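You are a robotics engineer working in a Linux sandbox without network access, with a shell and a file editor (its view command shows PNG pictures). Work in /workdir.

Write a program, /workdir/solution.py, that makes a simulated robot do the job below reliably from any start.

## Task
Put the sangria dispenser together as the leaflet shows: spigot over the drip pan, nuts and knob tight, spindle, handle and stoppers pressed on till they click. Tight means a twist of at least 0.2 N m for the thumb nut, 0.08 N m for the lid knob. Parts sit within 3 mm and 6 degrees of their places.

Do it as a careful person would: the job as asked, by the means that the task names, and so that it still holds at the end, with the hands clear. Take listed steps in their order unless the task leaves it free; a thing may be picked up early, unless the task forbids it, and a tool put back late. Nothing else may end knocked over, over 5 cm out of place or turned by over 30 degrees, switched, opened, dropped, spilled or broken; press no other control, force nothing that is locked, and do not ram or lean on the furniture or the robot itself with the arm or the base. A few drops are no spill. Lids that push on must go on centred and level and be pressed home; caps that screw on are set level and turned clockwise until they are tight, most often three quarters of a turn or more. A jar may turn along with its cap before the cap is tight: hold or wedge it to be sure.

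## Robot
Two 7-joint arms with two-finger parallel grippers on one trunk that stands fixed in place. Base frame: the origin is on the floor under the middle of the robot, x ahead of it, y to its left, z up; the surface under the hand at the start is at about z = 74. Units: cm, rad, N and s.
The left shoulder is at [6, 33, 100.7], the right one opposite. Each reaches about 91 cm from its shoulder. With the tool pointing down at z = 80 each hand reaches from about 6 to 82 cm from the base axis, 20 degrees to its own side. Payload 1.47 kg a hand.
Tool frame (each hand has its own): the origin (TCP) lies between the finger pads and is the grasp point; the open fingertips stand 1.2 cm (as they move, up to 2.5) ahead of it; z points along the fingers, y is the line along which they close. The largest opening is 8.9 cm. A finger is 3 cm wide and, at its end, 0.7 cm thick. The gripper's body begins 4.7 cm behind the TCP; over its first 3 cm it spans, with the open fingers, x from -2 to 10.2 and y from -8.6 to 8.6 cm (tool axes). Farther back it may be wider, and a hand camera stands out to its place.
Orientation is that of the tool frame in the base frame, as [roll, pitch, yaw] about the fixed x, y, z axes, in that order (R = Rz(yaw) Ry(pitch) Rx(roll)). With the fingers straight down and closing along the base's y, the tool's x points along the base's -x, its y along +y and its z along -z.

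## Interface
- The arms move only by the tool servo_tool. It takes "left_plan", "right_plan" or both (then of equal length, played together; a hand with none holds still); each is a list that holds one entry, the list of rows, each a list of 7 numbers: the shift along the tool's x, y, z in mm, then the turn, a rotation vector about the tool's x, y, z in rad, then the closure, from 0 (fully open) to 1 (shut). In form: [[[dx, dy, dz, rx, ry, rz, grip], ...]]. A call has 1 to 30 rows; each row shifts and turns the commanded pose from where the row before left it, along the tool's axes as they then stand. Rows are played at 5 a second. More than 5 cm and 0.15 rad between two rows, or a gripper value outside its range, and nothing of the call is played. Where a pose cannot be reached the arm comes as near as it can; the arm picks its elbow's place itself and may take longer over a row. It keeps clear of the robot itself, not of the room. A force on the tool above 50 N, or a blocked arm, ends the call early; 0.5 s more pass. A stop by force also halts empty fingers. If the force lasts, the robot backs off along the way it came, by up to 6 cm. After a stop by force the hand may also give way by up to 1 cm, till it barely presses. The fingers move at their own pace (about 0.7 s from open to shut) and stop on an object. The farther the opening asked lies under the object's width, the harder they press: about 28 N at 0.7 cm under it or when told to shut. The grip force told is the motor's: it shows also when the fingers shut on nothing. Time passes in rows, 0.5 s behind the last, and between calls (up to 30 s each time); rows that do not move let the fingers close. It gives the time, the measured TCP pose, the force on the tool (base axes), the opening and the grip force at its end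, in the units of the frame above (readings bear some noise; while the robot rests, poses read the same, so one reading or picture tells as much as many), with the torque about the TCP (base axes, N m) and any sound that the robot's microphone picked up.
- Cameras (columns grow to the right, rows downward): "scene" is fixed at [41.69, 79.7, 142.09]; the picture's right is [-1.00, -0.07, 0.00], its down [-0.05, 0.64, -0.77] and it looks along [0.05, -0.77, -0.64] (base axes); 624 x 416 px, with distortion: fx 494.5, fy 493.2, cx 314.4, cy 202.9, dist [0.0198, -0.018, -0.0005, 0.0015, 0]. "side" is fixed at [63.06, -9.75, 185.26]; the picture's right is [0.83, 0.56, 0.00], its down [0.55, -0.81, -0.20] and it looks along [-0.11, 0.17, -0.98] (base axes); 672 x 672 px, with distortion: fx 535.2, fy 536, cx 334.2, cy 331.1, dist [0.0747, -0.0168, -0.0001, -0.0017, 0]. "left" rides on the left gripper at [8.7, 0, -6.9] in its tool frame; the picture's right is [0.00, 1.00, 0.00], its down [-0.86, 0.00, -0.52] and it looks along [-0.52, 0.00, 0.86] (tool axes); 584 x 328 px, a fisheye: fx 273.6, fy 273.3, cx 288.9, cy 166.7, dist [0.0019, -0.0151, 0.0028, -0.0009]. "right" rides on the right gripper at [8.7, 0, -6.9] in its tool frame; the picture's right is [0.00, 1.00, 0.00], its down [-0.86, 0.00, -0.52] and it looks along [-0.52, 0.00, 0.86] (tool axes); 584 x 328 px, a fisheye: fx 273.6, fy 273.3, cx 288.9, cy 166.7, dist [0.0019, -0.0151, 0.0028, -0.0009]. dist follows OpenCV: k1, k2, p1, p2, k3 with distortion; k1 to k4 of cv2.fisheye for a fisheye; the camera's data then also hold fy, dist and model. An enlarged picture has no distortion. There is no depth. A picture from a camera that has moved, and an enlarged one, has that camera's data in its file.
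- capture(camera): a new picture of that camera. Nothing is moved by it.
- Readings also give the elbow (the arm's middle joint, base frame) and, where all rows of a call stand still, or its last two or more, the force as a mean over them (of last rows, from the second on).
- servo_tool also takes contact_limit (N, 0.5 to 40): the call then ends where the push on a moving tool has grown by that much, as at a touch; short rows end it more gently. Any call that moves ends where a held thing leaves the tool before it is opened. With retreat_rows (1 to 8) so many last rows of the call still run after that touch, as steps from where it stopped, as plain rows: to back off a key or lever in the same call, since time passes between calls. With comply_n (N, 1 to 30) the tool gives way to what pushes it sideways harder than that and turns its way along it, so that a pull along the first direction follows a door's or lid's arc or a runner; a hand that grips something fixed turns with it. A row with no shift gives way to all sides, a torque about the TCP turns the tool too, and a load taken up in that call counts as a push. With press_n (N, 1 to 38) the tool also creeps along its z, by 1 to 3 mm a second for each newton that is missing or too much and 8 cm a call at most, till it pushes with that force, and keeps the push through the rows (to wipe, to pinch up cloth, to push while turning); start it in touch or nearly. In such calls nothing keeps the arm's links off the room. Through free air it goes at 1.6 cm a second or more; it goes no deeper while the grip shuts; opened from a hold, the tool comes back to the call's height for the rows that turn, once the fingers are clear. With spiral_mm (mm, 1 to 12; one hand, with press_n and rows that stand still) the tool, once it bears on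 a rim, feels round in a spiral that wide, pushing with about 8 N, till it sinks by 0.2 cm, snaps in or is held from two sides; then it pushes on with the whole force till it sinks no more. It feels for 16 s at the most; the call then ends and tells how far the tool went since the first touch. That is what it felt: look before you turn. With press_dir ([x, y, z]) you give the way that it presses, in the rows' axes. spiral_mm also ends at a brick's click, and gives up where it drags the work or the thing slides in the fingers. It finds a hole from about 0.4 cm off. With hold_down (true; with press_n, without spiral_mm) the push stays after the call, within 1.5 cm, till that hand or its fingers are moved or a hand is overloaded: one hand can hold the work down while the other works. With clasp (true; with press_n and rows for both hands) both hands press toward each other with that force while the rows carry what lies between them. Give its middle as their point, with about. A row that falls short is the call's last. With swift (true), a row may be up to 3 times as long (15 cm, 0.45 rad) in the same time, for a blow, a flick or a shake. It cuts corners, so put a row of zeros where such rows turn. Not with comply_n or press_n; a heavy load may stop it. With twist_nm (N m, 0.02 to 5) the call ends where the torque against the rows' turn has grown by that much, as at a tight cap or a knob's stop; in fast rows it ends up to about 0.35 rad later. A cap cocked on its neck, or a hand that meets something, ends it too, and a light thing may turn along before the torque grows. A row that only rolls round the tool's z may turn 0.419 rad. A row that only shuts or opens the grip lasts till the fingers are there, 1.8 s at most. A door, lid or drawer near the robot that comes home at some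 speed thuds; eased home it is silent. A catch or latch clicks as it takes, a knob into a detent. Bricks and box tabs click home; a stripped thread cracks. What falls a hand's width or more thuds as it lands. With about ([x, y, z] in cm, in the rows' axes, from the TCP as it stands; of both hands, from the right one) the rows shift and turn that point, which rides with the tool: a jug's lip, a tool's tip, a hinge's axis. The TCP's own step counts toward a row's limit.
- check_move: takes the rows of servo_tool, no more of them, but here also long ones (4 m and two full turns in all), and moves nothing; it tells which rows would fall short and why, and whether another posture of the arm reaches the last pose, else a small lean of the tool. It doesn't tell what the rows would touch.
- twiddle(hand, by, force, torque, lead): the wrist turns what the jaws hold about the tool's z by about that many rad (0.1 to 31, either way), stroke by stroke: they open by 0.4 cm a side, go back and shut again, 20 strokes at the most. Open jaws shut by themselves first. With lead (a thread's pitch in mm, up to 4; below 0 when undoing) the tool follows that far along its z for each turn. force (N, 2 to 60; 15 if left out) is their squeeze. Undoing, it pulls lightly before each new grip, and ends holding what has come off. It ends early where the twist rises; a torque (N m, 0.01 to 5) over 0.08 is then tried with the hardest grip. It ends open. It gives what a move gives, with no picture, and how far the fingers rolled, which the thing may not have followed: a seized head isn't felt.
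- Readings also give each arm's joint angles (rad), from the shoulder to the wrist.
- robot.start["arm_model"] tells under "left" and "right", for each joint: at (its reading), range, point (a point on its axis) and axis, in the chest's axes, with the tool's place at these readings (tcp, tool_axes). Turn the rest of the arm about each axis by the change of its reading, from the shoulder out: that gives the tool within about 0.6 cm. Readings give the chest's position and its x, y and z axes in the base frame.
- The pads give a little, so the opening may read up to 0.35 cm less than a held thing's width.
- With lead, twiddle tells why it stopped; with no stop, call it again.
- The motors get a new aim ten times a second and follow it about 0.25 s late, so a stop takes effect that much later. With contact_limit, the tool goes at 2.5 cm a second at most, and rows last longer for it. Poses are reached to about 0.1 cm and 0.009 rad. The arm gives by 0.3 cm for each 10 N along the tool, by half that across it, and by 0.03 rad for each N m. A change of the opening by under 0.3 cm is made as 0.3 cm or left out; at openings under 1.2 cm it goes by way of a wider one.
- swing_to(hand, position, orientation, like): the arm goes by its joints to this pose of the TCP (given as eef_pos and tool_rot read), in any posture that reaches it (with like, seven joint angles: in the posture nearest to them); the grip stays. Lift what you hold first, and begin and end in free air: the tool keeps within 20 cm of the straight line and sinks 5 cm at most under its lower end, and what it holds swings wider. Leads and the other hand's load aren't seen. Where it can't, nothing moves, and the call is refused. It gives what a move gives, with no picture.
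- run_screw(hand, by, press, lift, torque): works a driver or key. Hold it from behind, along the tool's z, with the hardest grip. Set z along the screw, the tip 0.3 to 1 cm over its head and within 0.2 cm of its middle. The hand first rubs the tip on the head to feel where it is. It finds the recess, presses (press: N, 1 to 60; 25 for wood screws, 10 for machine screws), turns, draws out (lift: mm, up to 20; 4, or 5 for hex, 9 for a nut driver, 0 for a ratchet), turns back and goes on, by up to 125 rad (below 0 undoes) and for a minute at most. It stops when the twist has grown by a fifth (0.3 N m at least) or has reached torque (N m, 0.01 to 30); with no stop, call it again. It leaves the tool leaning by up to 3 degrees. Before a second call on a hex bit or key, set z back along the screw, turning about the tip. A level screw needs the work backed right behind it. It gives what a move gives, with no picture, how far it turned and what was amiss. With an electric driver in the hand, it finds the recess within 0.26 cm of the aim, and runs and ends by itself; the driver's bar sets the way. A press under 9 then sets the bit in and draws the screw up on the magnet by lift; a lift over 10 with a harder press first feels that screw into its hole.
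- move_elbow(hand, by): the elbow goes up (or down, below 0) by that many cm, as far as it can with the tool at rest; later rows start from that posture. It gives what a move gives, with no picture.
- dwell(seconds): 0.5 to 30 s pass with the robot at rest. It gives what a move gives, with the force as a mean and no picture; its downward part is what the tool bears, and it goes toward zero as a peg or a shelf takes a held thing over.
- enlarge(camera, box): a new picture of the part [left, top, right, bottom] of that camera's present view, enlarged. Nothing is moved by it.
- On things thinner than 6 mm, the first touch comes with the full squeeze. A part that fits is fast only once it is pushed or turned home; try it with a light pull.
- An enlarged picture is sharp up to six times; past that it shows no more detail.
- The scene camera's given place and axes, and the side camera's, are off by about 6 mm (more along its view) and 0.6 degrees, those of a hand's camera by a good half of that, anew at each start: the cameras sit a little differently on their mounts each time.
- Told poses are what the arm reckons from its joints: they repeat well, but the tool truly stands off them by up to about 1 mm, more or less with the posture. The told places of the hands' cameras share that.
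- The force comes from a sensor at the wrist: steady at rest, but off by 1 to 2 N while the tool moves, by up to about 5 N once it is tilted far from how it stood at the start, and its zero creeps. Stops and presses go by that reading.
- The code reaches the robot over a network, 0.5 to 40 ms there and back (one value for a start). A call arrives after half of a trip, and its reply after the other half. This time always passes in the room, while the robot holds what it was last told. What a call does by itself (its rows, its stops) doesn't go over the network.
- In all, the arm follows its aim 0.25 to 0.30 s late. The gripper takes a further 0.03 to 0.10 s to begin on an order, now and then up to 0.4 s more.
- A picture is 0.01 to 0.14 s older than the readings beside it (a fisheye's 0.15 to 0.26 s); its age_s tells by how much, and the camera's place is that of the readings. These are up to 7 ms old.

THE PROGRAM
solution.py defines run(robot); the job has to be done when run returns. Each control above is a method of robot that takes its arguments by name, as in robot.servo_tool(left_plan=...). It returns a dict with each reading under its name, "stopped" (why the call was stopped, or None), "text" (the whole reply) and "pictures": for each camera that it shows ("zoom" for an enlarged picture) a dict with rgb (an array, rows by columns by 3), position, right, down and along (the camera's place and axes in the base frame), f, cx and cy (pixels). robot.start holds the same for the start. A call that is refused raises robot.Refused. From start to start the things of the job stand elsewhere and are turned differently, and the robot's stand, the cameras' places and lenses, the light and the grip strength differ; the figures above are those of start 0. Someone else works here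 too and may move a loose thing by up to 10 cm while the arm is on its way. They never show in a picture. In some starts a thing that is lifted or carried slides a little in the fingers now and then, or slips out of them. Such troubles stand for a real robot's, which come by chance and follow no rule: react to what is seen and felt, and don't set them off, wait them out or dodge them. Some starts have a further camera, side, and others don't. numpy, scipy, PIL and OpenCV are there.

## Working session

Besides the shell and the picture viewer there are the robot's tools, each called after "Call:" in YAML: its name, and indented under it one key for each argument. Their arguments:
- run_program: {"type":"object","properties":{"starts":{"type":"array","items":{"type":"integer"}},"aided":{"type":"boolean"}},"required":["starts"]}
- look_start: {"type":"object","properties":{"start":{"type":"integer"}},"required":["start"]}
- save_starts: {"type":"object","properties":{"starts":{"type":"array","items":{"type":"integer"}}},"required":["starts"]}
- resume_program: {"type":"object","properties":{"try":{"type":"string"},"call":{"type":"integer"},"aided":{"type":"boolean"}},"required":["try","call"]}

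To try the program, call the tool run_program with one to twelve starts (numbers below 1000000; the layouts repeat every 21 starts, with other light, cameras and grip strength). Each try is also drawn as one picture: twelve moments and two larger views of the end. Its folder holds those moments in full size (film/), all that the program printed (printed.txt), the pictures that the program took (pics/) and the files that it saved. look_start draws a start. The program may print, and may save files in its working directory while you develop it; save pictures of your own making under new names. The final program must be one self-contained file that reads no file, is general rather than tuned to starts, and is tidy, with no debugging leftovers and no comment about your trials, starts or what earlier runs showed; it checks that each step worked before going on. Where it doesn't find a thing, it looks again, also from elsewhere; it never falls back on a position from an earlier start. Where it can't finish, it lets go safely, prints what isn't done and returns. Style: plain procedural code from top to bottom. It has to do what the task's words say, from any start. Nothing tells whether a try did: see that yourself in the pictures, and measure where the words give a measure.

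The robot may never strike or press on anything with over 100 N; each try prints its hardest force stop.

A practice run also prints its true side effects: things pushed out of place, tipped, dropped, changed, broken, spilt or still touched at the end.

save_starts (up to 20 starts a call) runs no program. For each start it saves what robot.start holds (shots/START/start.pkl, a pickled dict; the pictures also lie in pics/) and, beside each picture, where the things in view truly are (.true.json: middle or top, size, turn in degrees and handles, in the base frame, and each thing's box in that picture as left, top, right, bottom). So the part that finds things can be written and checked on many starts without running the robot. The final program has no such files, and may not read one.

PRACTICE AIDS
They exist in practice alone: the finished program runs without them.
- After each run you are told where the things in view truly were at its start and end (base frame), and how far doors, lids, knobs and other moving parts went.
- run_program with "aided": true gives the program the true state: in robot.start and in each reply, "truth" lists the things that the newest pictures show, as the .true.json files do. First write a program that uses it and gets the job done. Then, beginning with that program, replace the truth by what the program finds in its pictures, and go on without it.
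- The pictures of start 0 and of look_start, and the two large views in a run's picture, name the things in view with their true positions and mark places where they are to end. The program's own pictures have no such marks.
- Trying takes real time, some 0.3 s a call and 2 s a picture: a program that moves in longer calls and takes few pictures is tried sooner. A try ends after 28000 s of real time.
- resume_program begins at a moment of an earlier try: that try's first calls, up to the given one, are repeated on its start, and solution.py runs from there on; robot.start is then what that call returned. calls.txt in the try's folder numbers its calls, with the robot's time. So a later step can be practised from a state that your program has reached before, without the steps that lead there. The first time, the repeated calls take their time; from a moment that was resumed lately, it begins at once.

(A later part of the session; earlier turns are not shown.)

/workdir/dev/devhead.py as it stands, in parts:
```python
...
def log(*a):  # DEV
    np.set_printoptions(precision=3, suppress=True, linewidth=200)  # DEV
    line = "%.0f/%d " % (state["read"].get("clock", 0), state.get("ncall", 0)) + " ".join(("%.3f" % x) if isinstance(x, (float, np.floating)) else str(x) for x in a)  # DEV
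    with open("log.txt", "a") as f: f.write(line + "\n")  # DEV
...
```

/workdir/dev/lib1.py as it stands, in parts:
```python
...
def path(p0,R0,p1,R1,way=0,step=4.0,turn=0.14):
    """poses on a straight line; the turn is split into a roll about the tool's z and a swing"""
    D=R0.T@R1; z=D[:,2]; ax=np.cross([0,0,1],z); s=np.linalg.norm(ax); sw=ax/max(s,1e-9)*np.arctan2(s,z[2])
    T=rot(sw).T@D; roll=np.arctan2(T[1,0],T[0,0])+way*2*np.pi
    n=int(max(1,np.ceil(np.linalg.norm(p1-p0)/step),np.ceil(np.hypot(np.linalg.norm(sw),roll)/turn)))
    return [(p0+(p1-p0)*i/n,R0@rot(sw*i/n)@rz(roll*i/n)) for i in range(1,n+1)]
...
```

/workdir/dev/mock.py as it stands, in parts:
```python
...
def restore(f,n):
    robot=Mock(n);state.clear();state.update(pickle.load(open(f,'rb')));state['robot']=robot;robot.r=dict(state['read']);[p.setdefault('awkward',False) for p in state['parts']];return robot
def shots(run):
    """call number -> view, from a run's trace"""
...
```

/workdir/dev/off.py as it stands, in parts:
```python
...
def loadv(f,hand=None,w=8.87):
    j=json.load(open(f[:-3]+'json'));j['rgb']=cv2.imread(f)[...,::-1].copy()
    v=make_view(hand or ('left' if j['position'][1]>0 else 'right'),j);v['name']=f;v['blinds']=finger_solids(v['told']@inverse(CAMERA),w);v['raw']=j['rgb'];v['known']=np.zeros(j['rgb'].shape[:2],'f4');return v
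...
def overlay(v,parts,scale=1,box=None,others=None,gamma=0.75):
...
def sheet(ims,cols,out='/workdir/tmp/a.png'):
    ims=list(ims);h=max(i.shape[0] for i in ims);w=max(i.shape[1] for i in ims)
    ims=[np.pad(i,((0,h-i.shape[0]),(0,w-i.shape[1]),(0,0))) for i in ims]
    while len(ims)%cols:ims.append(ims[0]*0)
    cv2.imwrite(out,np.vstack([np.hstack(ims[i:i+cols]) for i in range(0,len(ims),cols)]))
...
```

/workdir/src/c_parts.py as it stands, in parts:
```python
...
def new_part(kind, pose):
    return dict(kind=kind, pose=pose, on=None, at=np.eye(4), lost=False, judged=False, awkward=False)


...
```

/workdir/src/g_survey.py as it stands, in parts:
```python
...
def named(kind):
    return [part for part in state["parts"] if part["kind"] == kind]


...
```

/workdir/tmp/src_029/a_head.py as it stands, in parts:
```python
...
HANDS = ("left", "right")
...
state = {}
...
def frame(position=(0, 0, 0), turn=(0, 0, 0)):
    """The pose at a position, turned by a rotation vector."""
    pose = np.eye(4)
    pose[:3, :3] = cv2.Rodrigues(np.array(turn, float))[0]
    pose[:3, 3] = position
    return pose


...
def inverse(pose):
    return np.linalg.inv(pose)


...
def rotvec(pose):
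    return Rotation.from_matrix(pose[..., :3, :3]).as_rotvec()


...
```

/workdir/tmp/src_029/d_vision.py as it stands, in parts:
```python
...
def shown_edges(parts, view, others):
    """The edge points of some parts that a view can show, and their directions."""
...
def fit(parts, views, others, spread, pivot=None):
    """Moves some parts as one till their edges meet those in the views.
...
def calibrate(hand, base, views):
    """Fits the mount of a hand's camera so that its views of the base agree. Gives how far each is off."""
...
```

```bash
cd /workdir; cat src/d_vision.py
```

```text
# ---------------------------------------------------------------- fitting parts to pictures

def make_view(hand, picture):
    axes = Rotation.from_matrix(np.array([picture[k] for k in ("right", "down", "along")]).T).as_matrix()
    told = frame(picture["position"])
    told[:3, :3] = axes
    rgb = cv2.GaussianBlur(np.asarray(picture["rgb"], np.float32), (0, 0), 0.8)
    return dict(hand=hand, told=told, rgb=rgb, log=np.log(rgb + 25), f=picture["f"],
                centre=np.array([picture["cx"], picture["cy"]]), blinds=[])


def camera(view):
    mount = state[view["hand"]]["mount"]
    return view["told"] @ frame(mount[:3], mount[3:])


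def project(view, points):
    local = apply(inverse(camera(view)), points)
    return local[..., :2] / np.maximum(local[..., 2:], 1e-3) * view["f"] + view["centre"]


def sample(image, pixels):
    pixels = np.asarray(pixels, np.float32)
    return cv2.remap(image, pixels[..., 0], pixels[..., 1], cv2.INTER_LINEAR, borderMode=cv2.BORDER_REPLICATE)


def in_picture(view, pixels, border=4):
    return ((pixels > border) & (pixels < np.array(view["rgb"].shape[1::-1]) - 1 - border)).all(-1)


def in_sight(points, eye, solids):
    """Which points no solid hides from the eye."""
    far = np.linalg.norm(eye - points, axis=1)[:, None]
    steps = np.clip(np.hstack([0 * far + np.linspace(0.35, 5, 32) ** 2, far - np.arange(8, 15, 0.6)]), 0.12, far - 1)
    rays = points[:, None] + unit(eye - points)[:, None] * steps[..., None]
    return distance(rays, solids, 0.1).min(1) > -0.015


def shown_edges(parts, view, others):
    """The edge points of some parts that a view can show, and their directions."""
    eye = camera(view)[:3, 3]
    points, ways = [], []
    for part in parts:
        spacing = 5 * np.linalg.norm(eye - part["pose"][:3, 3]) / view["f"]
        own = edges(part["kind"], apply(inverse(part["pose"]), eye), spacing)
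        points.append(apply(part["pose"], own[0]))
        ways.append(own[1] @ part["pose"][:3, :3].T)
    points, ways = np.vstack(points), np.vstack(ways)
    seen = in_picture(view, project(view, points))
    seen[seen] = in_sight(points[seen], eye, solids_of(parts + others, ["solids"]) + view["blinds"])
    return points[seen], ways[seen]


def edge_normals(view, points, ways):
    """Where edge points lie in a view, and the directions across their edges."""
    pixels = project(view, points)
    return pixels, unit(project(view, points + 0.01 * ways) - pixels)[:, ::-1] * [-1, 1]


def edge_profiles(view, pixels, normals, reach):
    """Searches across each edge point: the strength of the edges met, by half pixels, and their exact places."""
    steps = np.arange(-2 * reach - 3, 2 * reach + 4) / 2
    line = pixels[:, None] + steps[:, None] * normals[:, None]
    shade = sum(sample(view["log"], line + k * normals[:, None, ::-1] * [-1, 1]) for k in (-2, 0, 2)) / 3
    slope = np.linalg.norm(shade[:, 4:] - shade[:, :-4], axis=2) / 2
    before, here, after = slope[:, :-2], slope[:, 1:-1], slope[:, 2:]
    strength = ((here >= before) & (here > after)) * here ** 2 / (here ** 2 + 0.02 ** 2)
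    place = steps[3:-3] + 0.25 * np.clip((before - after) / np.minimum(before - 2 * here + after, -1e-6), -1, 1)
    return strength * in_picture(view, line[:, 3:-3], 2), place


def edge_slopes(view, points, normals, pivot):
    """How many pixels edge points move across their edges with a shift and a turn in the pivot's axes."""
    eye = camera(view)
    local = apply(inverse(eye), points)
    pull = np.column_stack([normals, -(normals * local[:, :2]).sum(1) / local[:, 2]]) * view["f"] / local[:, 2:]
    pull = pull @ eye[:3, :3].T @ pivot[:3, :3]
    return np.hstack([pull, np.cross(apply(inverse(pivot), points), pull)])


def fit(parts, views, others, spread, pivot=None):
    """Moves some parts as one till their edges meet those in the views.

    Gives the first one's pose and the share of the edges that do. spread tells how far the parts may be off,
    as a shift and a turn in the pivot's axes.
    """
    pose = parts[0]["pose"]
    pivot = frame(extent(parts[0])[0]) if pivot is None else pivot
    spread = np.asarray(spread) + 1e-6
    total = np.zeros(6)
    random = np.random.default_rng(0)
    for number, scatter in enumerate((1.5, 0.7, 0.3, 0.1, 0, 0, 0)):
        if number % 2 == 0:
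            anew = [new_part(part["kind"], pose @ inverse(parts[0]["pose"]) @ part["pose"]) for part in parts]
            visible = [(view, *shown_edges(anew, view, others)) for view in views]
            if sum(len(entry[1]) for entry in visible) >= 15:
                moved, shown = anew, [entry for entry in visible if len(entry[1])]
            elif number == 0:
                return pose, 0.0
        since = pose @ inverse(moved[0]["pose"])
        placed = [(view, apply(since, points), ways @ since[:3, :3].T) for view, points, ways in shown]
        placed = [(view, points, *edge_normals(view, points, ways)) for view, points, ways in placed]
        slopes = np.vstack([edge_slopes(view, points, normals, pivot) for view, points, _, normals in placed])
        trials = random.uniform(-scatter, scatter, (1200 if scatter else 1, 6)) * spread
        trials[0] = 0
        moves = trials @ slopes.T
        reach = int(np.clip(np.percentile(np.abs(moves[:50]), 99), 3, 70))
        profiles = [edge_profiles(view, pixels, normals, reach) for view, _, pixels, normals in placed]
        strength, place = (np.vstack([profile[i] for profile in profiles]) for i in (0, 1))
        rows = np.arange(len(strength))
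        if scatter:
            blur = max(2.0, reach / 5)
            merit = ndimage.gaussian_filter1d(ndimage.maximum_filter1d(strength, int(blur) * 2 + 1), blur / 2)
            merit = merit[rows, np.clip(np.rint(2 * (moves + reach)).astype(int), 0, 4 * reach)].mean(1)
            step = trials[np.argmax(merit - 0.005 * (((total + trials) / spread) ** 2).sum(1))]
        else:
            best = np.argmax(strength * np.exp(-0.5 * (place / 2.5) ** 2), axis=1)
            weight, miss, step = strength[rows, best], place[rows, best], np.zeros(6)
            for _ in range(6):
                trust = weight / (1 + ((miss - slopes @ step) / 1.5) ** 2) ** 2
                step = np.linalg.solve(slopes.T @ (slopes * trust[:, None]) + np.diag(4 / spread ** 2),
                                       slopes.T @ (trust * miss) - 4 * total / spread ** 2)
        total += step
        pose = pivot @ frame(step[:3], step[3:]) @ inverse(pivot) @ pose
        pivot = pivot @ frame(step[:3])
    return pose, float(np.mean(weight * np.exp(-0.5 * ((miss - slopes @ step) / 1.2) ** 2))) / FAINT.get(parts[0]["kind"], 1)


def calibrate(hand, base, views):
    """Fits the mount of a hand's camera so that its views of the base agree. Gives how far each is off."""
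    prior = np.diag(np.array([1, 1, 0.1, 0.001, 0.001, 1, 0.4, 0.4, 0.5, 0.007, 0.007, 0.007]) ** -2.0)
    for spread in ([0.5, 0.5, 0.5, 0.004, 0.004, 0.015], [0.2, 0.2, 0.2, 0.005, 0.005, 0.008]):
        pivot, blocks = frame(base["pose"][:3, 3]), []
        for view in views:
            pose, quality = fit([base], [view], [], spread)
            points, ways = shown_edges([base], view, [])
            if quality > 0.45 and len(points) > 150:
                pixels, normals = edge_normals(view, points, ways)
                fitted = project(view, apply(pose @ inverse(base["pose"]), points))
                block = np.column_stack([edge_slopes(view, points, normals, pivot),
                                         -edge_slopes(view, points, normals, camera(view)),
                                         ((fitted - pixels) * normals).sum(1)])
                blocks.append(block * np.linalg.norm((view["told"] - pivot)[:3, 3]) / view["f"] / len(points) ** 0.5)
        if len(blocks) < 2:
            return np.ones(1)
        total = np.r_[0, 0, base["pose"][2, 3] - TABLE, rotvec(base["pose"] @ inverse(level(base["pose"]))), state[hand]["mount"]]
        misses = np.zeros(len(blocks))
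        for _ in range(4):
            rows = np.vstack([block / np.hypot(0.02, miss / 3) for block, miss in zip(blocks, misses)])
            step = np.linalg.solve(rows[:, :12].T @ rows[:, :12] + prior, rows[:, :12].T @ rows[:, 12] - prior @ total)
            misses = np.array([np.linalg.norm(block @ np.r_[step, -1]) for block in blocks])
        base["pose"] = pivot @ frame(step[:3], step[3:6]) @ inverse(pivot) @ base["pose"]
        state[hand]["mount"] = (total + step)[6:]
    return misses


# ---------------------------------------------------------------- finding parts on the table

def silhouette(view, solids):
    """Which pixels of a view some solids cover."""
    mask = np.zeros(view["rgb"].shape[:2], np.uint8)
    for pose, shape in solids:
        points = apply(pose, np.vstack(rims(shape)))
        points = np.linspace(points, np.roll(points, 1, 0), 8).reshape(-1, 3)
        points = points[apply(inverse(camera(view)), points)[:, 2] > 2]
        if len(points) > 2:
            corners = np.clip(project(view, points), -30000, 30000).astype(np.int32)
            cv2.fillConvexPoly(mask, cv2.convexHull(corners), 1)
    return mask


def ramp(value, low, high):
    return np.clip((value - low) / (high - low), 0, 1)


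def colour_map(view, colour):
    """How well each pixel has a colour, judged against the table's own in that view."""
    top = silhouette(view, solids_of(state["table"], ["marks"])) > silhouette(view, view["blinds"])
    pixels, darker = (view["rgb"][top][::7], 50) if top.sum() > 1000 else (view["rgb"].reshape(-1, 3)[::7], 85)
    white = np.median(pixels[pixels.sum(1) >= np.percentile(pixels.sum(1), darker)], axis=0)
    red, green, blue = np.moveaxis(np.log((view["rgb"] + 6) / (white + 6)), -1, 0)
    warm, yellow, light = red - green, green - blue, (red + green + blue) / 3
    plain = ramp(np.hypot(warm, yellow), 0.4, 0.2)
    return np.float32({
        "wood": lambda: ramp(warm, 0.2, 0.35) * ramp(yellow - 0.3 * warm, -0.05, 0.1) * ramp(yellow - warm, 0.5, 0.25),
        "brass": lambda: np.maximum(ramp(yellow - np.maximum(warm, 0), 0.1, 0.35), 0.8 * ramp(light, 0.1, 0.3)),
        "red": lambda: ramp(warm, 0.3, 0.5) * ramp(yellow - 0.3 * warm, 0.05, -0.1),
        "blue": lambda: ramp(blue - red, 0.4, 0.7),
        "black": lambda: plain * ramp(light, -0.55, -0.9),
        "grey": lambda: plain * ramp(light, -0.25, -0.45),
        "steel": lambda: plain,
        "pale": lambda: 2 * ramp(np.hypot(warm, yellow), 0.2, 0.1) * ramp(light, -0.6, -0.35) - 0.6,
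    }[colour]())


def plan_view(views, height, grid, colour):
    """The views' mean edge directions and colour on a level plane, where no known part hides it."""
    coarse = grid.shape[1::-1]
    if grid[1, 0, 0] - grid[0, 0, 0] > 0.2:
        grid = cv2.resize(grid, None, fx=2, fy=2)
    total = np.zeros((*grid.shape[:2], 3), np.float32)
    count = np.zeros(grid.shape[:2], np.float32)
    for view in views:
        pixels = project(view, np.dstack([grid, np.full(grid.shape[:2], TABLE + height)]))
        free = in_picture(view, pixels) * (1 - sample(view["known"], pixels))
        shade = sample(view["log"], pixels)
        dx, dy = cv2.Sobel(shade, -1, 0, 1) / 8, cv2.Sobel(shade, -1, 1, 0) / 8
        xx, yy, xy = (cv2.transform(product, np.ones((1, 3))) for product in (dx * dx, dy * dy, dx * dy))
        energy = xx + yy + 0.03 ** 2
        tint = sample(view["tint"], pixels) if colour else 0 * xx
        total += np.dstack([(xx - yy) / energy, 2 * xy / energy, tint]) * free[..., None]
        count += free
    return cv2.resize(total / (count[..., None] + 0.2), coarse, interpolation=cv2.INTER_AREA)


def candidates(kind, rest, views, area, count):
    """The likeliest places of a part that rests in a given way, best first, within an area (x0, x1, y0, y1)."""
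    shape = KINDS[kind]
    points, ways = edges(kind, apply(inverse(rest), [0, 0.01, 1000]), 0.1)
    points, ways = apply(rest, points), ways @ rest[:3, :3].T
    solids = solids_of([new_part(kind, rest)], ["solids"])
    keep = in_sight(points, np.array([0, 0, 1000]), solids) & (np.abs(ways[:, 2]) < 0.95)
    keep &= (points[:, 2] > 0.5) | (points[:, 2].max() < 0.5)
    points, ways = points[keep], ways[keep]
    size = np.hypot(points[:, 0], points[:, 1]).max()
    pitch = 0.15 if size < 8 else 0.3 if size < 40 else 0.6
    half = int(size / pitch) + 6
    grid = np.dstack(np.meshgrid(np.arange(area[0] - size, area[1] + size, pitch),
                                 np.arange(area[2] - size, area[3] + size, pitch), indexing="ij"))
    for view in views:
        view["tint"] = shape["colour"] and colour_map(view, shape["colour"])
    layer = np.rint(points[:, 2] / 1.5)
    layers = [k for k in np.unique(layer) if np.mean(layer == k) > 0.025]
    maps = {k: plan_view(views, np.median(points[layer == k, 2]), grid, shape["colour"]) for k in layers}
    main = max(layers, key=lambda k: np.sum(layer == k))
    cells = np.dstack(np.meshgrid(*[np.arange(-half, half + 1) * pitch] * 2, indexing="ij"))
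    cells = np.dstack([cells, np.full(cells.shape[:2], np.median(points[layer == main, 2]) - 0.15)])
    inside = np.float32(distance(cells, solids or solids_of([new_part(kind, rest)], ["marks"])) < 0)
    span = 2 * np.pi / (shape["fold"] or 1) if shape["fold"] or abs(rest[2, 2]) < 0.9 else 1e-3
    yaws = np.arange(0, shape.get("sway", span / 2), min(0.2, 3.5 * pitch / size))
    yaws = np.r_[yaws, -yaws[1:]]
    scores = []
    for yaw in yaws:
        cell = np.rint(apply(spin(yaw), points)[:, :2] / pitch).astype(int) + half
        twice = 2 * (np.arctan2(ways[:, 1], ways[:, 0]) + yaw)
        score = 0
        for k in layers:
            for channel, value in enumerate((-np.cos(twice), -np.sin(twice))):
                kernel = np.zeros_like(inside)
                np.add.at(kernel, tuple(cell[layer == k].T), value[layer == k] / len(points))
                score = score + cv2.filter2D(maps[k][..., channel], -1, kernel, borderType=cv2.BORDER_CONSTANT)
        if shape["colour"]:
            kernel = cv2.warpAffine(inside, cv2.getRotationMatrix2D((half, half), np.degrees(yaw), 1), inside.shape)
            score = np.maximum(score, 0) * cv2.filter2D(maps[main][..., 2], -1, kernel / kernel.sum())
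        scores.append(score)
    scores = np.array(scores) * ((grid >= area[0::2]) & (grid <= area[1::2])).all(2)
    found = []
    while len(found) < count and scores.max() > 0.05:
        k, i, j = np.unravel_index(scores.argmax(), scores.shape)
        found.append((scores[k, i, j], frame((*grid[i, j], TABLE), (0, 0, yaws[k])) @ rest))
        near, alike = int(1.2 / pitch), np.abs(wrap((yaws - yaws[k]) * 2 * np.pi / span)) < 0.7
        scores[alike, max(i - near, 0):i + near, max(j - near, 0):j + near] = 0
    return found


def paint_known(views, parts, tops):
    """Marks in each view what the fingers and the known parts cover, and the table's edge.

    Where the tops of flat parts are to be searched, only their edges are marked.
    """
    flat = [part for part in parts if tops and part["kind"] in FLAT]
    solids = solids_of(without(parts, flat), ["solids"]) + [solid for solid in solids_of(flat) if solid[1][4] < 1]
    solids += [(part["pose"], disc(0, 2, 5.5)) for part in parts if part["kind"] == "jar"]
    for view in views:
        edge = cv2.morphologyEx(silhouette(view, solids_of(state["table"], ["marks"])), cv2.MORPH_GRADIENT, np.ones((7, 7)))
        for pixel in project(view, shown_edges(flat, view, [])[0]) if flat else []:
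            cv2.circle(edge, np.rint(pixel).astype(int).tolist(), 2, 1, -1)
        view["known"] = np.float32(cv2.dilate(silhouette(view, solids + view["blinds"]) | edge, np.ones((5, 5))))


def can_rest(part, others):
    """Whether a part would rest on the table or on other parts, and not stand inside one."""
    core = np.vstack([apply(pose, (np.vstack(rims(shape))[::4] + [shape[0], shape[1], (shape[2] + shape[3]) / 2]) / 2)
                      for pose, shape in solids_of([part])])
    filled = [(pose, shape if shape[7] > extent(part)[1] else [*shape[:7], 0, 0]) for pose, shape in solids_of(others)]
    skin = part_points([part])
    low = skin[skin[:, 2] < skin[:, 2].min() + 0.3]
    return distance(core, filled).min() >= 0 and (low[:, 2].min() < TABLE + 0.5 or distance(low - 0.3 * UP, filled).min() < 0.3)


def loose_spread(part, reach):
    """How a part that lies on the table may be off: in x and y, and in its yaw unless it is round."""
    is_round = KINDS[part["kind"]]["fold"] == 0 and abs(part["pose"][2, 2]) > 0.9
    return np.array([reach, reach, 0, 0, 0, 0 if is_round else 0.8 * reach / extent(part)[1]])


def search(kind, views, others, area, rests=None, close=False):
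    """The best matches of a kind of part in some views, best first, as (merit, pose, share of edges seen)."""
    rests = rests or rests_of(kind)[:1]
    paint_known(views, others, len(rests) > 1)
    likely = [candidates(kind, rest, views, area, 10 if abs(rest[2, 2]) < 0.3 else 5) for rest in rests]
    likely = sorted(((score, new_part(kind, pose)) for some in likely for score, pose in some), key=lambda one: -one[0])
    found = []
    for score, part in likely:
        if len(rests) > 1 and not can_rest(part, others):
            continue
        if found and score < 0.5 * top:
            break
        top, quality = max(score, top if found else 0), 0.0
        for reach in (0.4, 0.7) if close else (0.4,):
            pose, better = fit([part], views, others, loose_spread(part, reach))
            if better > quality:
                part["pose"], quality = pose, better
        if kind == "table" or can_rest(part, others):
            found.append((np.sqrt(score * quality), part["pose"], quality))
    return sorted(found, key=lambda match: -match[0])
```

```bash
cd /workdir; cat > tmp/s2.py <<'E'
import re,glob,sys,numpy as np
out=[]
for f in sorted(glob.glob('runs/0[12]*_start*/log.txt')):
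    L=[l for l in open(f) if ' calib ' in l]
    if len(L)<2: continue
    v=[[float(x) for x in re.findall(r'-?\d+\.\d*(?:e-?\d+)?',l.split('calib')[1])] for l in L[:2]]
    out.append((np.hypot(v[0][0]-v[1][0],v[0][1]-v[1][1]),f[5:17],v))
out.sort(key=lambda x:-x[0])
print(len(out),np.round(np.percentile([o[0] for o in out],[25,50,75,90,95]),2))
for o in out[:8]: print(round(o[0],2),o[1],o[2])
E
python tmp/s2.py; cat dev/off.py; head -c 1500 runs/029_start67/printed.txt; grep -n "base" shots/4/pics/*left*.true.json | head -3; sed -n 1,45p runs/029_start67/trace.txt | cut -c1-130
```

```text
88 [0.06 0.09 0.15 0.21 0.24]
0.59 029_start67/ [[52.639, -4.697, 73.932, -3.113, 0.357, 0.393, 0.039, 0.009, 0.0, -0.002], [53.044, -5.129, 73.932, -3.118, -0.204, 0.253, -0.094, 0.004, 0.004, 0.001]]
0.35 025_start48/ [[55.768, 2.322, 73.986, -3.131, 0.307, 0.066, 0.483, -0.003, -0.0, 0.001], [56.07, 2.497, 73.887, -3.129, 0.234, -0.327, -0.286, 0.001, 0.0, -0.003]]
0.29 026_start66/ [[48.093, 5.746, 74.004, 0.03, 0.425, 0.305, 0.002, 0.007, 0.0, -0.004], [48.307, 5.556, 73.934, 0.031, -0.047, 0.195, 0.006, -0.0, 0.001, 0.005]]
0.26 013_start2/l [[62.475, -4.162, 73.871, 3.14, 0.522, -0.25, 0.258, -0.004, -0.002, -0.001], [62.722, -4.226, 73.85, 3.14, -0.531, 0.133, 0.037, 0.002, -0.001, 0.0]]
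0.24 026_start59/ [[53.936, 1.073, 73.918, 0.007, -0.034, 0.341, 0.692, -0.004, 0.002, 0.003], [54.18, 1.072, 73.921, 0.008, -0.137, -0.064, 0.288, -0.001, -0.002, -0.003]]
0.23 020_start8/l [[54.607, -3.209, 73.896, 3.117, 0.185, -0.078, 0.108, 0.001, -0.003, 0.009], [54.378, -3.169, 73.985, 3.119, 0.463, 0.034, 0.29, -0.001, 0.004, -0.001]]
0.22 013_start8/l [[54.6, -3.244, 73.92, 3.116, 0.325, -0.113, 0.03, 0.0, -0.005, 0.01], [54.38, -3.223, 74.05, 3.117, 0.38, 0.158, 0.273, 0.0, 0.005, 0.001]]
0.21 026_start58/ [[59.773, -4.422, 73.932, -3.0, -0.044, 0.087, -0.143, -0.003, 0.002, -0.001], [59.83, -4.629, 73.973, -3.003, 0.396, -0.03, 0.257, -0.003, 0.003, 0.004]]
import pickle,time,glob,json,os,sys
import numpy as np
np.set_printoptions(precision=3,suppress=True,linewidth=200)
for f in sorted(glob.glob('/workdir/src/[a-y]_*.py')): exec(compile(open(f).read(),f,'exec'),globals())
def truth(n):
    out={}
    for f in glob.glob(f'/workdir/shots/{n%21}/pics/*.true.json'):
        for t in json.load(open(f))['things']: out[(t['name'],*t['centre'])]=t
    return list(out.values())
def loadv(f,hand=None,w=8.87):
    j=json.load(open(f[:-3]+'json'));j['rgb']=cv2.imread(f)[...,::-1].copy()
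    v=make_view(hand or ('left' if j['position'][1]>0 else 'right'),j);v['name']=f;v['blinds']=finger_solids(v['told']@inverse(CAMERA),w);v['raw']=j['rgb'];v['known']=np.zeros(j['rgb'].shape[:2],'f4');return v
def init(n): read_arms(pickle.load(open(f'/workdir/shots/{n%21}/start.pkl','rb')))
def overlay(v,parts,scale=1,box=None,others=None,gamma=0.75):
    im=(255*(v['raw'][...,::-1]/255.)**gamma).astype(np.uint8);o=np.zeros(2)
    if box is not None: im=im[box[1]:box[3],box[0]:box[2]];o=np.array(box[:2])
    im=cv2.resize(im,None,fx=scale,fy=scale,interpolation=cv2.INTER_CUBIC if scale>1 else cv2.INTER_AREA)
    for p in parts:
        X,_=shown_edges([p],v,[q for q in (parts if others is None else others) if q is not p])
        if len(X):
            for u in (project(v,X)-o+0.5)*scale-0.5: cv2.circle(im,tuple(np.round(u).astype(int).tolist()),1 if scale>=1 else 0,(0,255,0),-1)
    return im
def sheet(ims,cols,out='/workdir/tmp/a.png'):
    ims=list(ims);h=max(i.shape[0] for i in ims);w=max(i.shape[1] for i in ims)
    ims=[np.pad(i,((0,h-i.shape[0]),(0,w-i.shape[1]),(0,0))) for i in ims]
    while len(ims)%cols:ims.append(ims[0]*0)
    cv2.imwrite(out,np.vstack([np.hstack(ims[i:i+cols]) for i in range(0,len(ims),cols)]))
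def yawof(T): return np.arctan2(T[1,0],T[0,0])
def ortho(views,z=0,area=(10,110,-62,62),pitch=0.2):
    g=np.dstack(np.meshgrid(np.arange(area[1],area[0],-pitch),np.arange(area[3],area[2],-pitch),indexing='ij'));t=0;c=0
    for v in views:
        px=project(v,np.dstack([g,np.full(g.shape[:2],74.+z)]));w=in_picture(v,px)[...,None];t=t+sample(v['rgb'],px)*w;c=c+w
    return (t/np.maximum(c,1))[...,::-1].astype(np.uint8).copy()
Stopped: the fingers missed the handle. Not done: handle, ice tube, basket, blue stopper, red stopper, knob, lid.
1:{"time_s": 0.0, "things": [{"name": "dispenser base", "centre": [53.0, -5.2, 81.1], "size": [17.0, 24.5, 14.3], "yaw": -89.0, "tilt": 0, "foot_top_z": [74.0, 88.3], "box": [91, 59, 229, 246]}, {"name": "wooden leg", "centre": [49.4, 31.9, 78.7], "size": [2.5, 2.6, 9.5], "yaw": 166.0, "tilt": 0, "foot_top_z": [74.0, 83.5], "box": [383, 108, 420, 150]}, {"name": "wooden leg", "centre": [41.0, 31.0, 78.7], "size": [2.5, 2.6, 9.5], "yaw": -96.0, "tilt": 0, "foot_top_z": [74.0, 83.5], "box": [382, 56, 426, 91]}, {"name": "wooden leg", "centre": [35.8, 33.8, 78.7], "size": [2.5, 2.6, 9.5], "yaw": 162.0, "tilt": 0, "foot_top_z": [74.0, 83.5], "box": [402, 25, 452, 55]}, {"name": "wooden leg", "centre": [61.7, 31.3, 78.7], "size": [2.5, 2.6, 9.5], "yaw": 30.0, "tilt": 0, "foot_top_z": [74.0, 83.5], "box": [368, 173, 399, 219]}, {"name": "wooden shelf", "centre": [46.5, 14.9, 74.7], "size": [17.0, 17.0, 1.4], "yaw": -92.0, "tilt": 0, "foot_top_z": [74.0, 75.4], "box": [222, 40, 351, 150]}, {"name": "drip pan", "centre": [62.3, -24.6, 74.8], "size": [10.0, 5.6, 1.6], "yaw": -21.0, "tilt": 0, "foot_top_z": [74.0, 75.6], "box": [87, 157, 113, 204]}, {"name": "drip grate", "centre": [35.2, -5.2, 74.8], "size": [9.2, 4.8, 1.6], "yaw": -80.0, "tilt":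 0, "foot_top_z": [74.0, 75.6], "box": [116, 7, 188, 60]}, {"name": "dispenser jar", "centre": [68.6, 15.3, 82.0], "size": [12.4, 18.1, 16.0], "yaw": -6.0, "tilt": 0, "foot_top_z": [74.0, 90.0], "box": [238, 185, 351, 297]}, {"name": "ice tube", "centre": [78.1, -35.6, 80.1], "size": [4.4, 4.4, 12.2], "yaw": 9.0, "tilt": 0, "foot_top_z": [74.0, 86.2], "box": [59, 218, 106, 275]}, {"name": "fruit basket", "centre": [42.5, -37.9, 80.1], "size": [4.4, 4.4, 12.2], "yaw": -38.0, "tilt": 0, "foot_top_z": [74.0, 86.2], "box": [-8, 87, 45, 137]}, {"name": "wooden lid", "centre": [77.8, -22.7, 75.5], "size": [12.8, 12.8, 3.0], "yaw": -72.0, "tilt": 0, "foot_top_z": [74.0, 77.0], "box": [104, 213, 154, 257]}, {"name": "thumb nut", "centre": [37.0, -24.5, 74.7], "size": [2.7, 2.7, 1.4], "yaw": -71.0, "tilt": 0, "foot_top_z": [74.0, 75.4], "box": [59, 54, 76, 74]}, {"name": "thumb nut", "centre": [50.4, -23.9, 74.7], "size": [2.7, 2.7, 1.4], "yaw": -91.0, "tilt": 0, "foot_top_z": [74.0, 75.4], "box": [78, 122, 92, 139]}, {"name": "thumb nut", "centre": [42.7, -22.5, 74.7], "size": [2.7, 2.7, 1.4], "yaw": 22.0, "tilt": 0, "foot_top_z": [74.0, 75.4], "box": [72, 83, 88, 101]}, {"name": "thumb nut", "centre": [38.9, -30.5, 74.7], "size": [2.7, 2.7, 1.4], "yaw": -147.0, "tilt": 0, "foot_top_z": [74.0, 75.4], "box": [43, 70, 58, 89]}]}
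1 3.8 swing l 0  e[45.97, 22.01, 118.01] t[3.138, -0.103, -0.002] w[0.0, 0.0, 0.1] t[0.01, -0.01, 0.01] w8.88 | 
2 4.8 dwell 
3 4.8 enlar l 0 {'box': [55, 0, 305, 250]} e[45.96, 22.0, 118.0] t[3.14, -0.103, -0.003] w[-0.1, -0.1, 0.1] t[0.02, -0.02, 0.0] w8
4 4.8 enlar l 0 {'box': [275, 0, 525, 250]} e[45.96, 22.0, 118.0] t[3.14, -0.103, -0.003] w[-0.1, -0.1, 0.1] t[0.02, -0.02, 0.0] w
5 8.6 swing r 0  e[46.03, -21.98, 118.02] t[-3.141, -0.099, 0.002] w[0.3, -0.3, 0.0] t[0.03, 0.04, 0.0] w8.88 | 
6 9.6 dwell 
7 9.6 enlar r 0 {'box': [55, 0, 305, 250]} e[46.02, -21.99, 118.02] t[-3.141, -0.101, 0.002] w[0.2, -0.3, -0.2] t[0.03, 0.02, 0.0]
8 9.6 enlar r 0 {'box': [275, 0, 525, 250]} e[46.02, -21.99, 118.02] t[-3.141, -0.101, 0.002] w[0.2, -0.3, -0.2] t[0.03, 0.02, 0.0
9 11.2 swing l 0  e[55.02, 22.01, 118.01] t[-3.14, -0.599, 0.004] w[-0.3, -0.5, -0.3] t[0.06, -0.08, 0.05] w8.88 | 
10 12.2 dwell 
11 12.2 enlar l 0 {'box': [55, 0, 305, 250]} e[55.02, 22.0, 118.02] t[-3.14, -0.6, 0.003] w[-0.4, -0.5, -0.3] t[0.06, -0.08, 0.05]
12 12.2 enlar l 0 {'box': [275, 0, 525, 250]} e[55.02, 22.0, 118.02] t[-3.14, -0.6, 0.003] w[-0.4, -0.5, -0.3] t[0.06, -0.08, 0.05
13 13.8 swing r 0  e[55.0, -22.0, 118.02] t[-3.14, -0.597, -0.004] w[0.9, -1.0, 0.2] t[0.13, 0.12, 0.07] w8.88 | 
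14 14.8 dwell 
15 14.8 enlar r 0 {'box': [55, 0, 305, 250]} e[54.99, -22.0, 118.03] t[-3.14, -0.599, -0.004] w[0.8, -0.9, 0.3] t[0.13, 0.12, 0.08
16 14.8 enlar r 0 {'box': [275, 0, 525, 250]} e[54.99, -22.0, 118.03] t[-3.14, -0.599, -0.004] w[0.8, -0.9, 0.3] t[0.13, 0.12, 0.0
17 29.0 swing r 0  e[29.96, -48.01, 113.95] t[3.141, -0.103, 0.0] w[0.1, 0.0, 0.1] t[0.0, 0.01, 0.01] w8.88 | 
18 31.1 swing l 0  e[44.03, -0.65, 108.81] t[-3.141, -0.449, -0.393] w[-0.1, -0.6, -0.4] t[0.07, -0.05, 0.05] w8.88 | 
19 32.1 dwell 
20 32.1 enlar l 0 {'box': [214, 36, 366, 188]} e[43.98, -0.66, 108.76] t[-3.141, -0.449, -0.395] w[-0.1, -0.8, -0.5] t[0.11, -0.05
21 36.6 swing l 0  e[61.52, 17.25, 100.33] t[3.138, -0.95, -1.96] w[0.9, 0.3, -0.6] t[-0.1, 0.1, -0.11] w8.88 | 
22 37.6 dwell 
23 37.6 enlar l 0 {'box': [213, 36, 365, 188]} e[61.53, 17.27, 100.34] t[3.138, -0.95, -1.96] w[0.9, 0.4, -0.4] t[-0.1, 0.1, -0.1]
24 39.4 swing l 0  e[46.44, -10.45, 108.94] t[3.141, 0.101, -2.353] w[-0.4, 0.0, -0.4] t[0.0, -0.07, 0.0] w8.88 | 
25 40.4 dwell 
26 40.4 enlar l 0 {'box': [212, 36, 364, 188]} e[46.39, -10.46, 108.96] t[3.141, 0.101, -2.353] w[-0.3, 0.0, 0.0] t[0.0, -0.05, 0.
27 44.6 swing l 0  e[30.89, 4.58, 100.41] t[-3.137, -0.946, -0.392] w[0.2, -0.8, -0.9] t[0.03, -0.08, 0.08] w8.88 | 
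28 45.6 dwell 
29 45.6 enlar l 0 {'box': [214, 35, 366, 187]} e[30.92, 4.57, 100.43] t[-3.137, -0.946, -0.394] w[0.0, -0.5, -0.6] t[0.01, -0.06, 
30 48.7 swing l 0  e[41.93, 35.82, 108.03] t[-2.712, -0.464, -0.04] w[-0.6, 0.1, 0.2] t[-0.03, -0.08, -0.03] w8.88 | 
31 50.6 swing l 0  e[29.99, 48.06, 114.01] t[-3.141, -0.101, -0.002] w[0.2, 0.1, -0.1] t[-0.01, 0.02, 0.0] w8.88 | 
32 53.1 swing r 0  e[52.46, -13.78, 108.76] t[3.14, -0.445, 1.569] w[0.8, -0.1, 0.3] t[-0.01, 0.1, 0.06] w8.88 | 
33 54.1 dwell 
34 54.1 enlar r 0 {'box': [213, 34, 365, 186]} e[52.5, -13.83, 108.76] t[3.14, -0.445, 1.569] w[0.8, 0.0, 0.3] t[-0.03, 0.1, 0.07]
35 55.9 swing r 0  e[52.45, 4.2, 108.95] t[3.14, 0.099, 1.569] w[0.4, 0.2, 0.3] t[-0.03, 0.07, -0.01] w8.88 | 
36 56.9 dwell 
37 56.9 enlar r 0 {'box': [213, 36, 365, 188]} e[52.46, 4.16, 108.94] t[3.14, 0.099, 1.569] w[0.5, -0.2, 0.3] t[0.02, 0.07, -0.01]
38 60.4 swing r 0  e[43.57, -25.95, 100.42] t[-3.14, -0.955, 1.178] w[1.8, -1.0, 1.3] t[-0.06, 0.21, 0.26] w8.88 | 
39 61.4 dwell 
40 61.4 enlar r 0 {'box': [213, 37, 365, 189]} e[43.56, -25.93, 100.42] t[3.142, -0.955, 1.178] w[1.6, -1.0, 1.4] t[-0.07, 0.2, 0.
41 63.4 swing r 0  e[43.91, -4.35, 108.92] t[-3.141, 0.101, -3.14] w[0.1, -0.5, -0.7] t[0.07, 0.01, 0.01] w8.88 | 
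42 64.4 dwell 
43 64.4 enlar r 0 {'box': [213, 36, 365, 188]} e[43.91, -4.36, 108.92] t[3.14, 0.1, 3.14] w[0.4, 0.0, -0.3] t[0.0, 0.05, 0.01] w8.
44 97.1 swing r 0  e[29.99, -47.99, 114.0] t[-3.14, -0.1, 0.0] w[0.5, 0.1, -0.1] t[-0.03, 0.08, 0.01] w8.88 | 
45 98.6 swing l 0  e[28.08, 37.1, 102.36] t[-3.141, -0.447, -0.395] w[-0.1, -0.4, -0.2] t[0.06, -0.02, 0.03] w8.88 | 
```

```bash
cd /workdir; export OMP_NUM_THREADS=1 OPENBLAS_NUM_THREADS=1; cat > tmp/c1.py <<'E'
exec(open('dev/mock.py').read())
run='runs/029_start67';restore(run+'/s0.pkl',67)
sh=shots(run);views=[loadv(*sh[k]) for k in sorted(sh)[:16]]
base=named('base')[0];print(base['pose'][:3,3])
for h in HANDS: state[h]['mount']=np.zeros(6)
base['pose']=frame((53.0,-5.15,74),(0,0,-3.118))
ims=[]
for h in HANDS:
    vs=[v for v in views if v['hand']==h]
    for v in vs:
        pose,q=fit([base],[v],[],[0.5,0.5,0.5,0.004,0.004,0.015]);n=len(shown_edges([base],v,[])[0])
        print(h,os.path.basename(v['name']),n,round(q,2),(pose-base['pose'])[:3,3],rotvec(pose@inverse(base['pose'])))
        if h=='left' and n>150: ims.append(overlay(v,[new_part('base',pose)],400/v['rgb'].shape[0]))
    b=dict(base);print(calibrate(h,b,vs),b['pose'][:3,3],state[h]['mount'])
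sheet(ims,3)
E
python tmp/c1.py
```

```text
[52.842 -4.913 74.   ]
left 003_zoom.png 0 0.0 [0. 0. 0.] [0. 0. 0.]
left 004_zoom.png 317 0.88 [-0.507  0.733 -0.227] [0.002 0.005 0.001]
left 012_zoom.png 0 0.0 [0. 0. 0.] [0. 0. 0.]
left 013_zoom.png 240 0.85 [-0.543  0.622 -0.342] [0.001 0.003 0.004]
left 023_zoom.png 748 0.78 [-0.228  0.803 -0.172] [0.004 0.007 0.002]
left 027_zoom.png 846 0.82 [ 0.703  0.247 -0.291] [ 0.008 -0.006  0.004]
left 030_zoom.png 826 0.84 [ 0.73  -0.137  0.303] [ 0.003 -0.012 -0.001]
left 034_zoom.png 943 0.81 [-0.13   0.78  -0.317] [0.007 0.003 0.005]
[0.035 0.039 0.012 0.033 0.034 0.032] [52.988 -5.085 73.915] [ 0.32  -0.051  0.109  0.01   0.007  0.002]
right 008_zoom.png 346 0.82 [ 0.091  0.049 -0.212] [ 0.001  0.002 -0.001]
right 009_zoom.png 0 0.0 [0. 0. 0.] [0. 0. 0.]
right 017_zoom.png 277 0.83 [ 0.084  0.046 -0.084] [0.001 0.003 0.   ]
right 018_zoom.png 0 0.0 [0. 0. 0.] [0. 0. 0.]
right 040_zoom.png 834 0.84 [ 0.071  0.119 -0.209] [-0.002  0.003  0.   ]
right 044_zoom.png 872 0.84 [ 0.04  -0.029 -0.236] [0.002 0.002 0.001]
right 048_zoom.png 799 0.85 [ 0.142  0.116 -0.145] [-0.003  0.004  0.001]
right 051_zoom.png 787 0.88 [ 0.019  0.048 -0.239] [-0.002 -0.004 -0.001]
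[0.03  0.016 0.014 0.054 0.031 0.025] [53.044 -5.129 73.932] [-0.204  0.249 -0.095  0.004  0.004  0.001]
```

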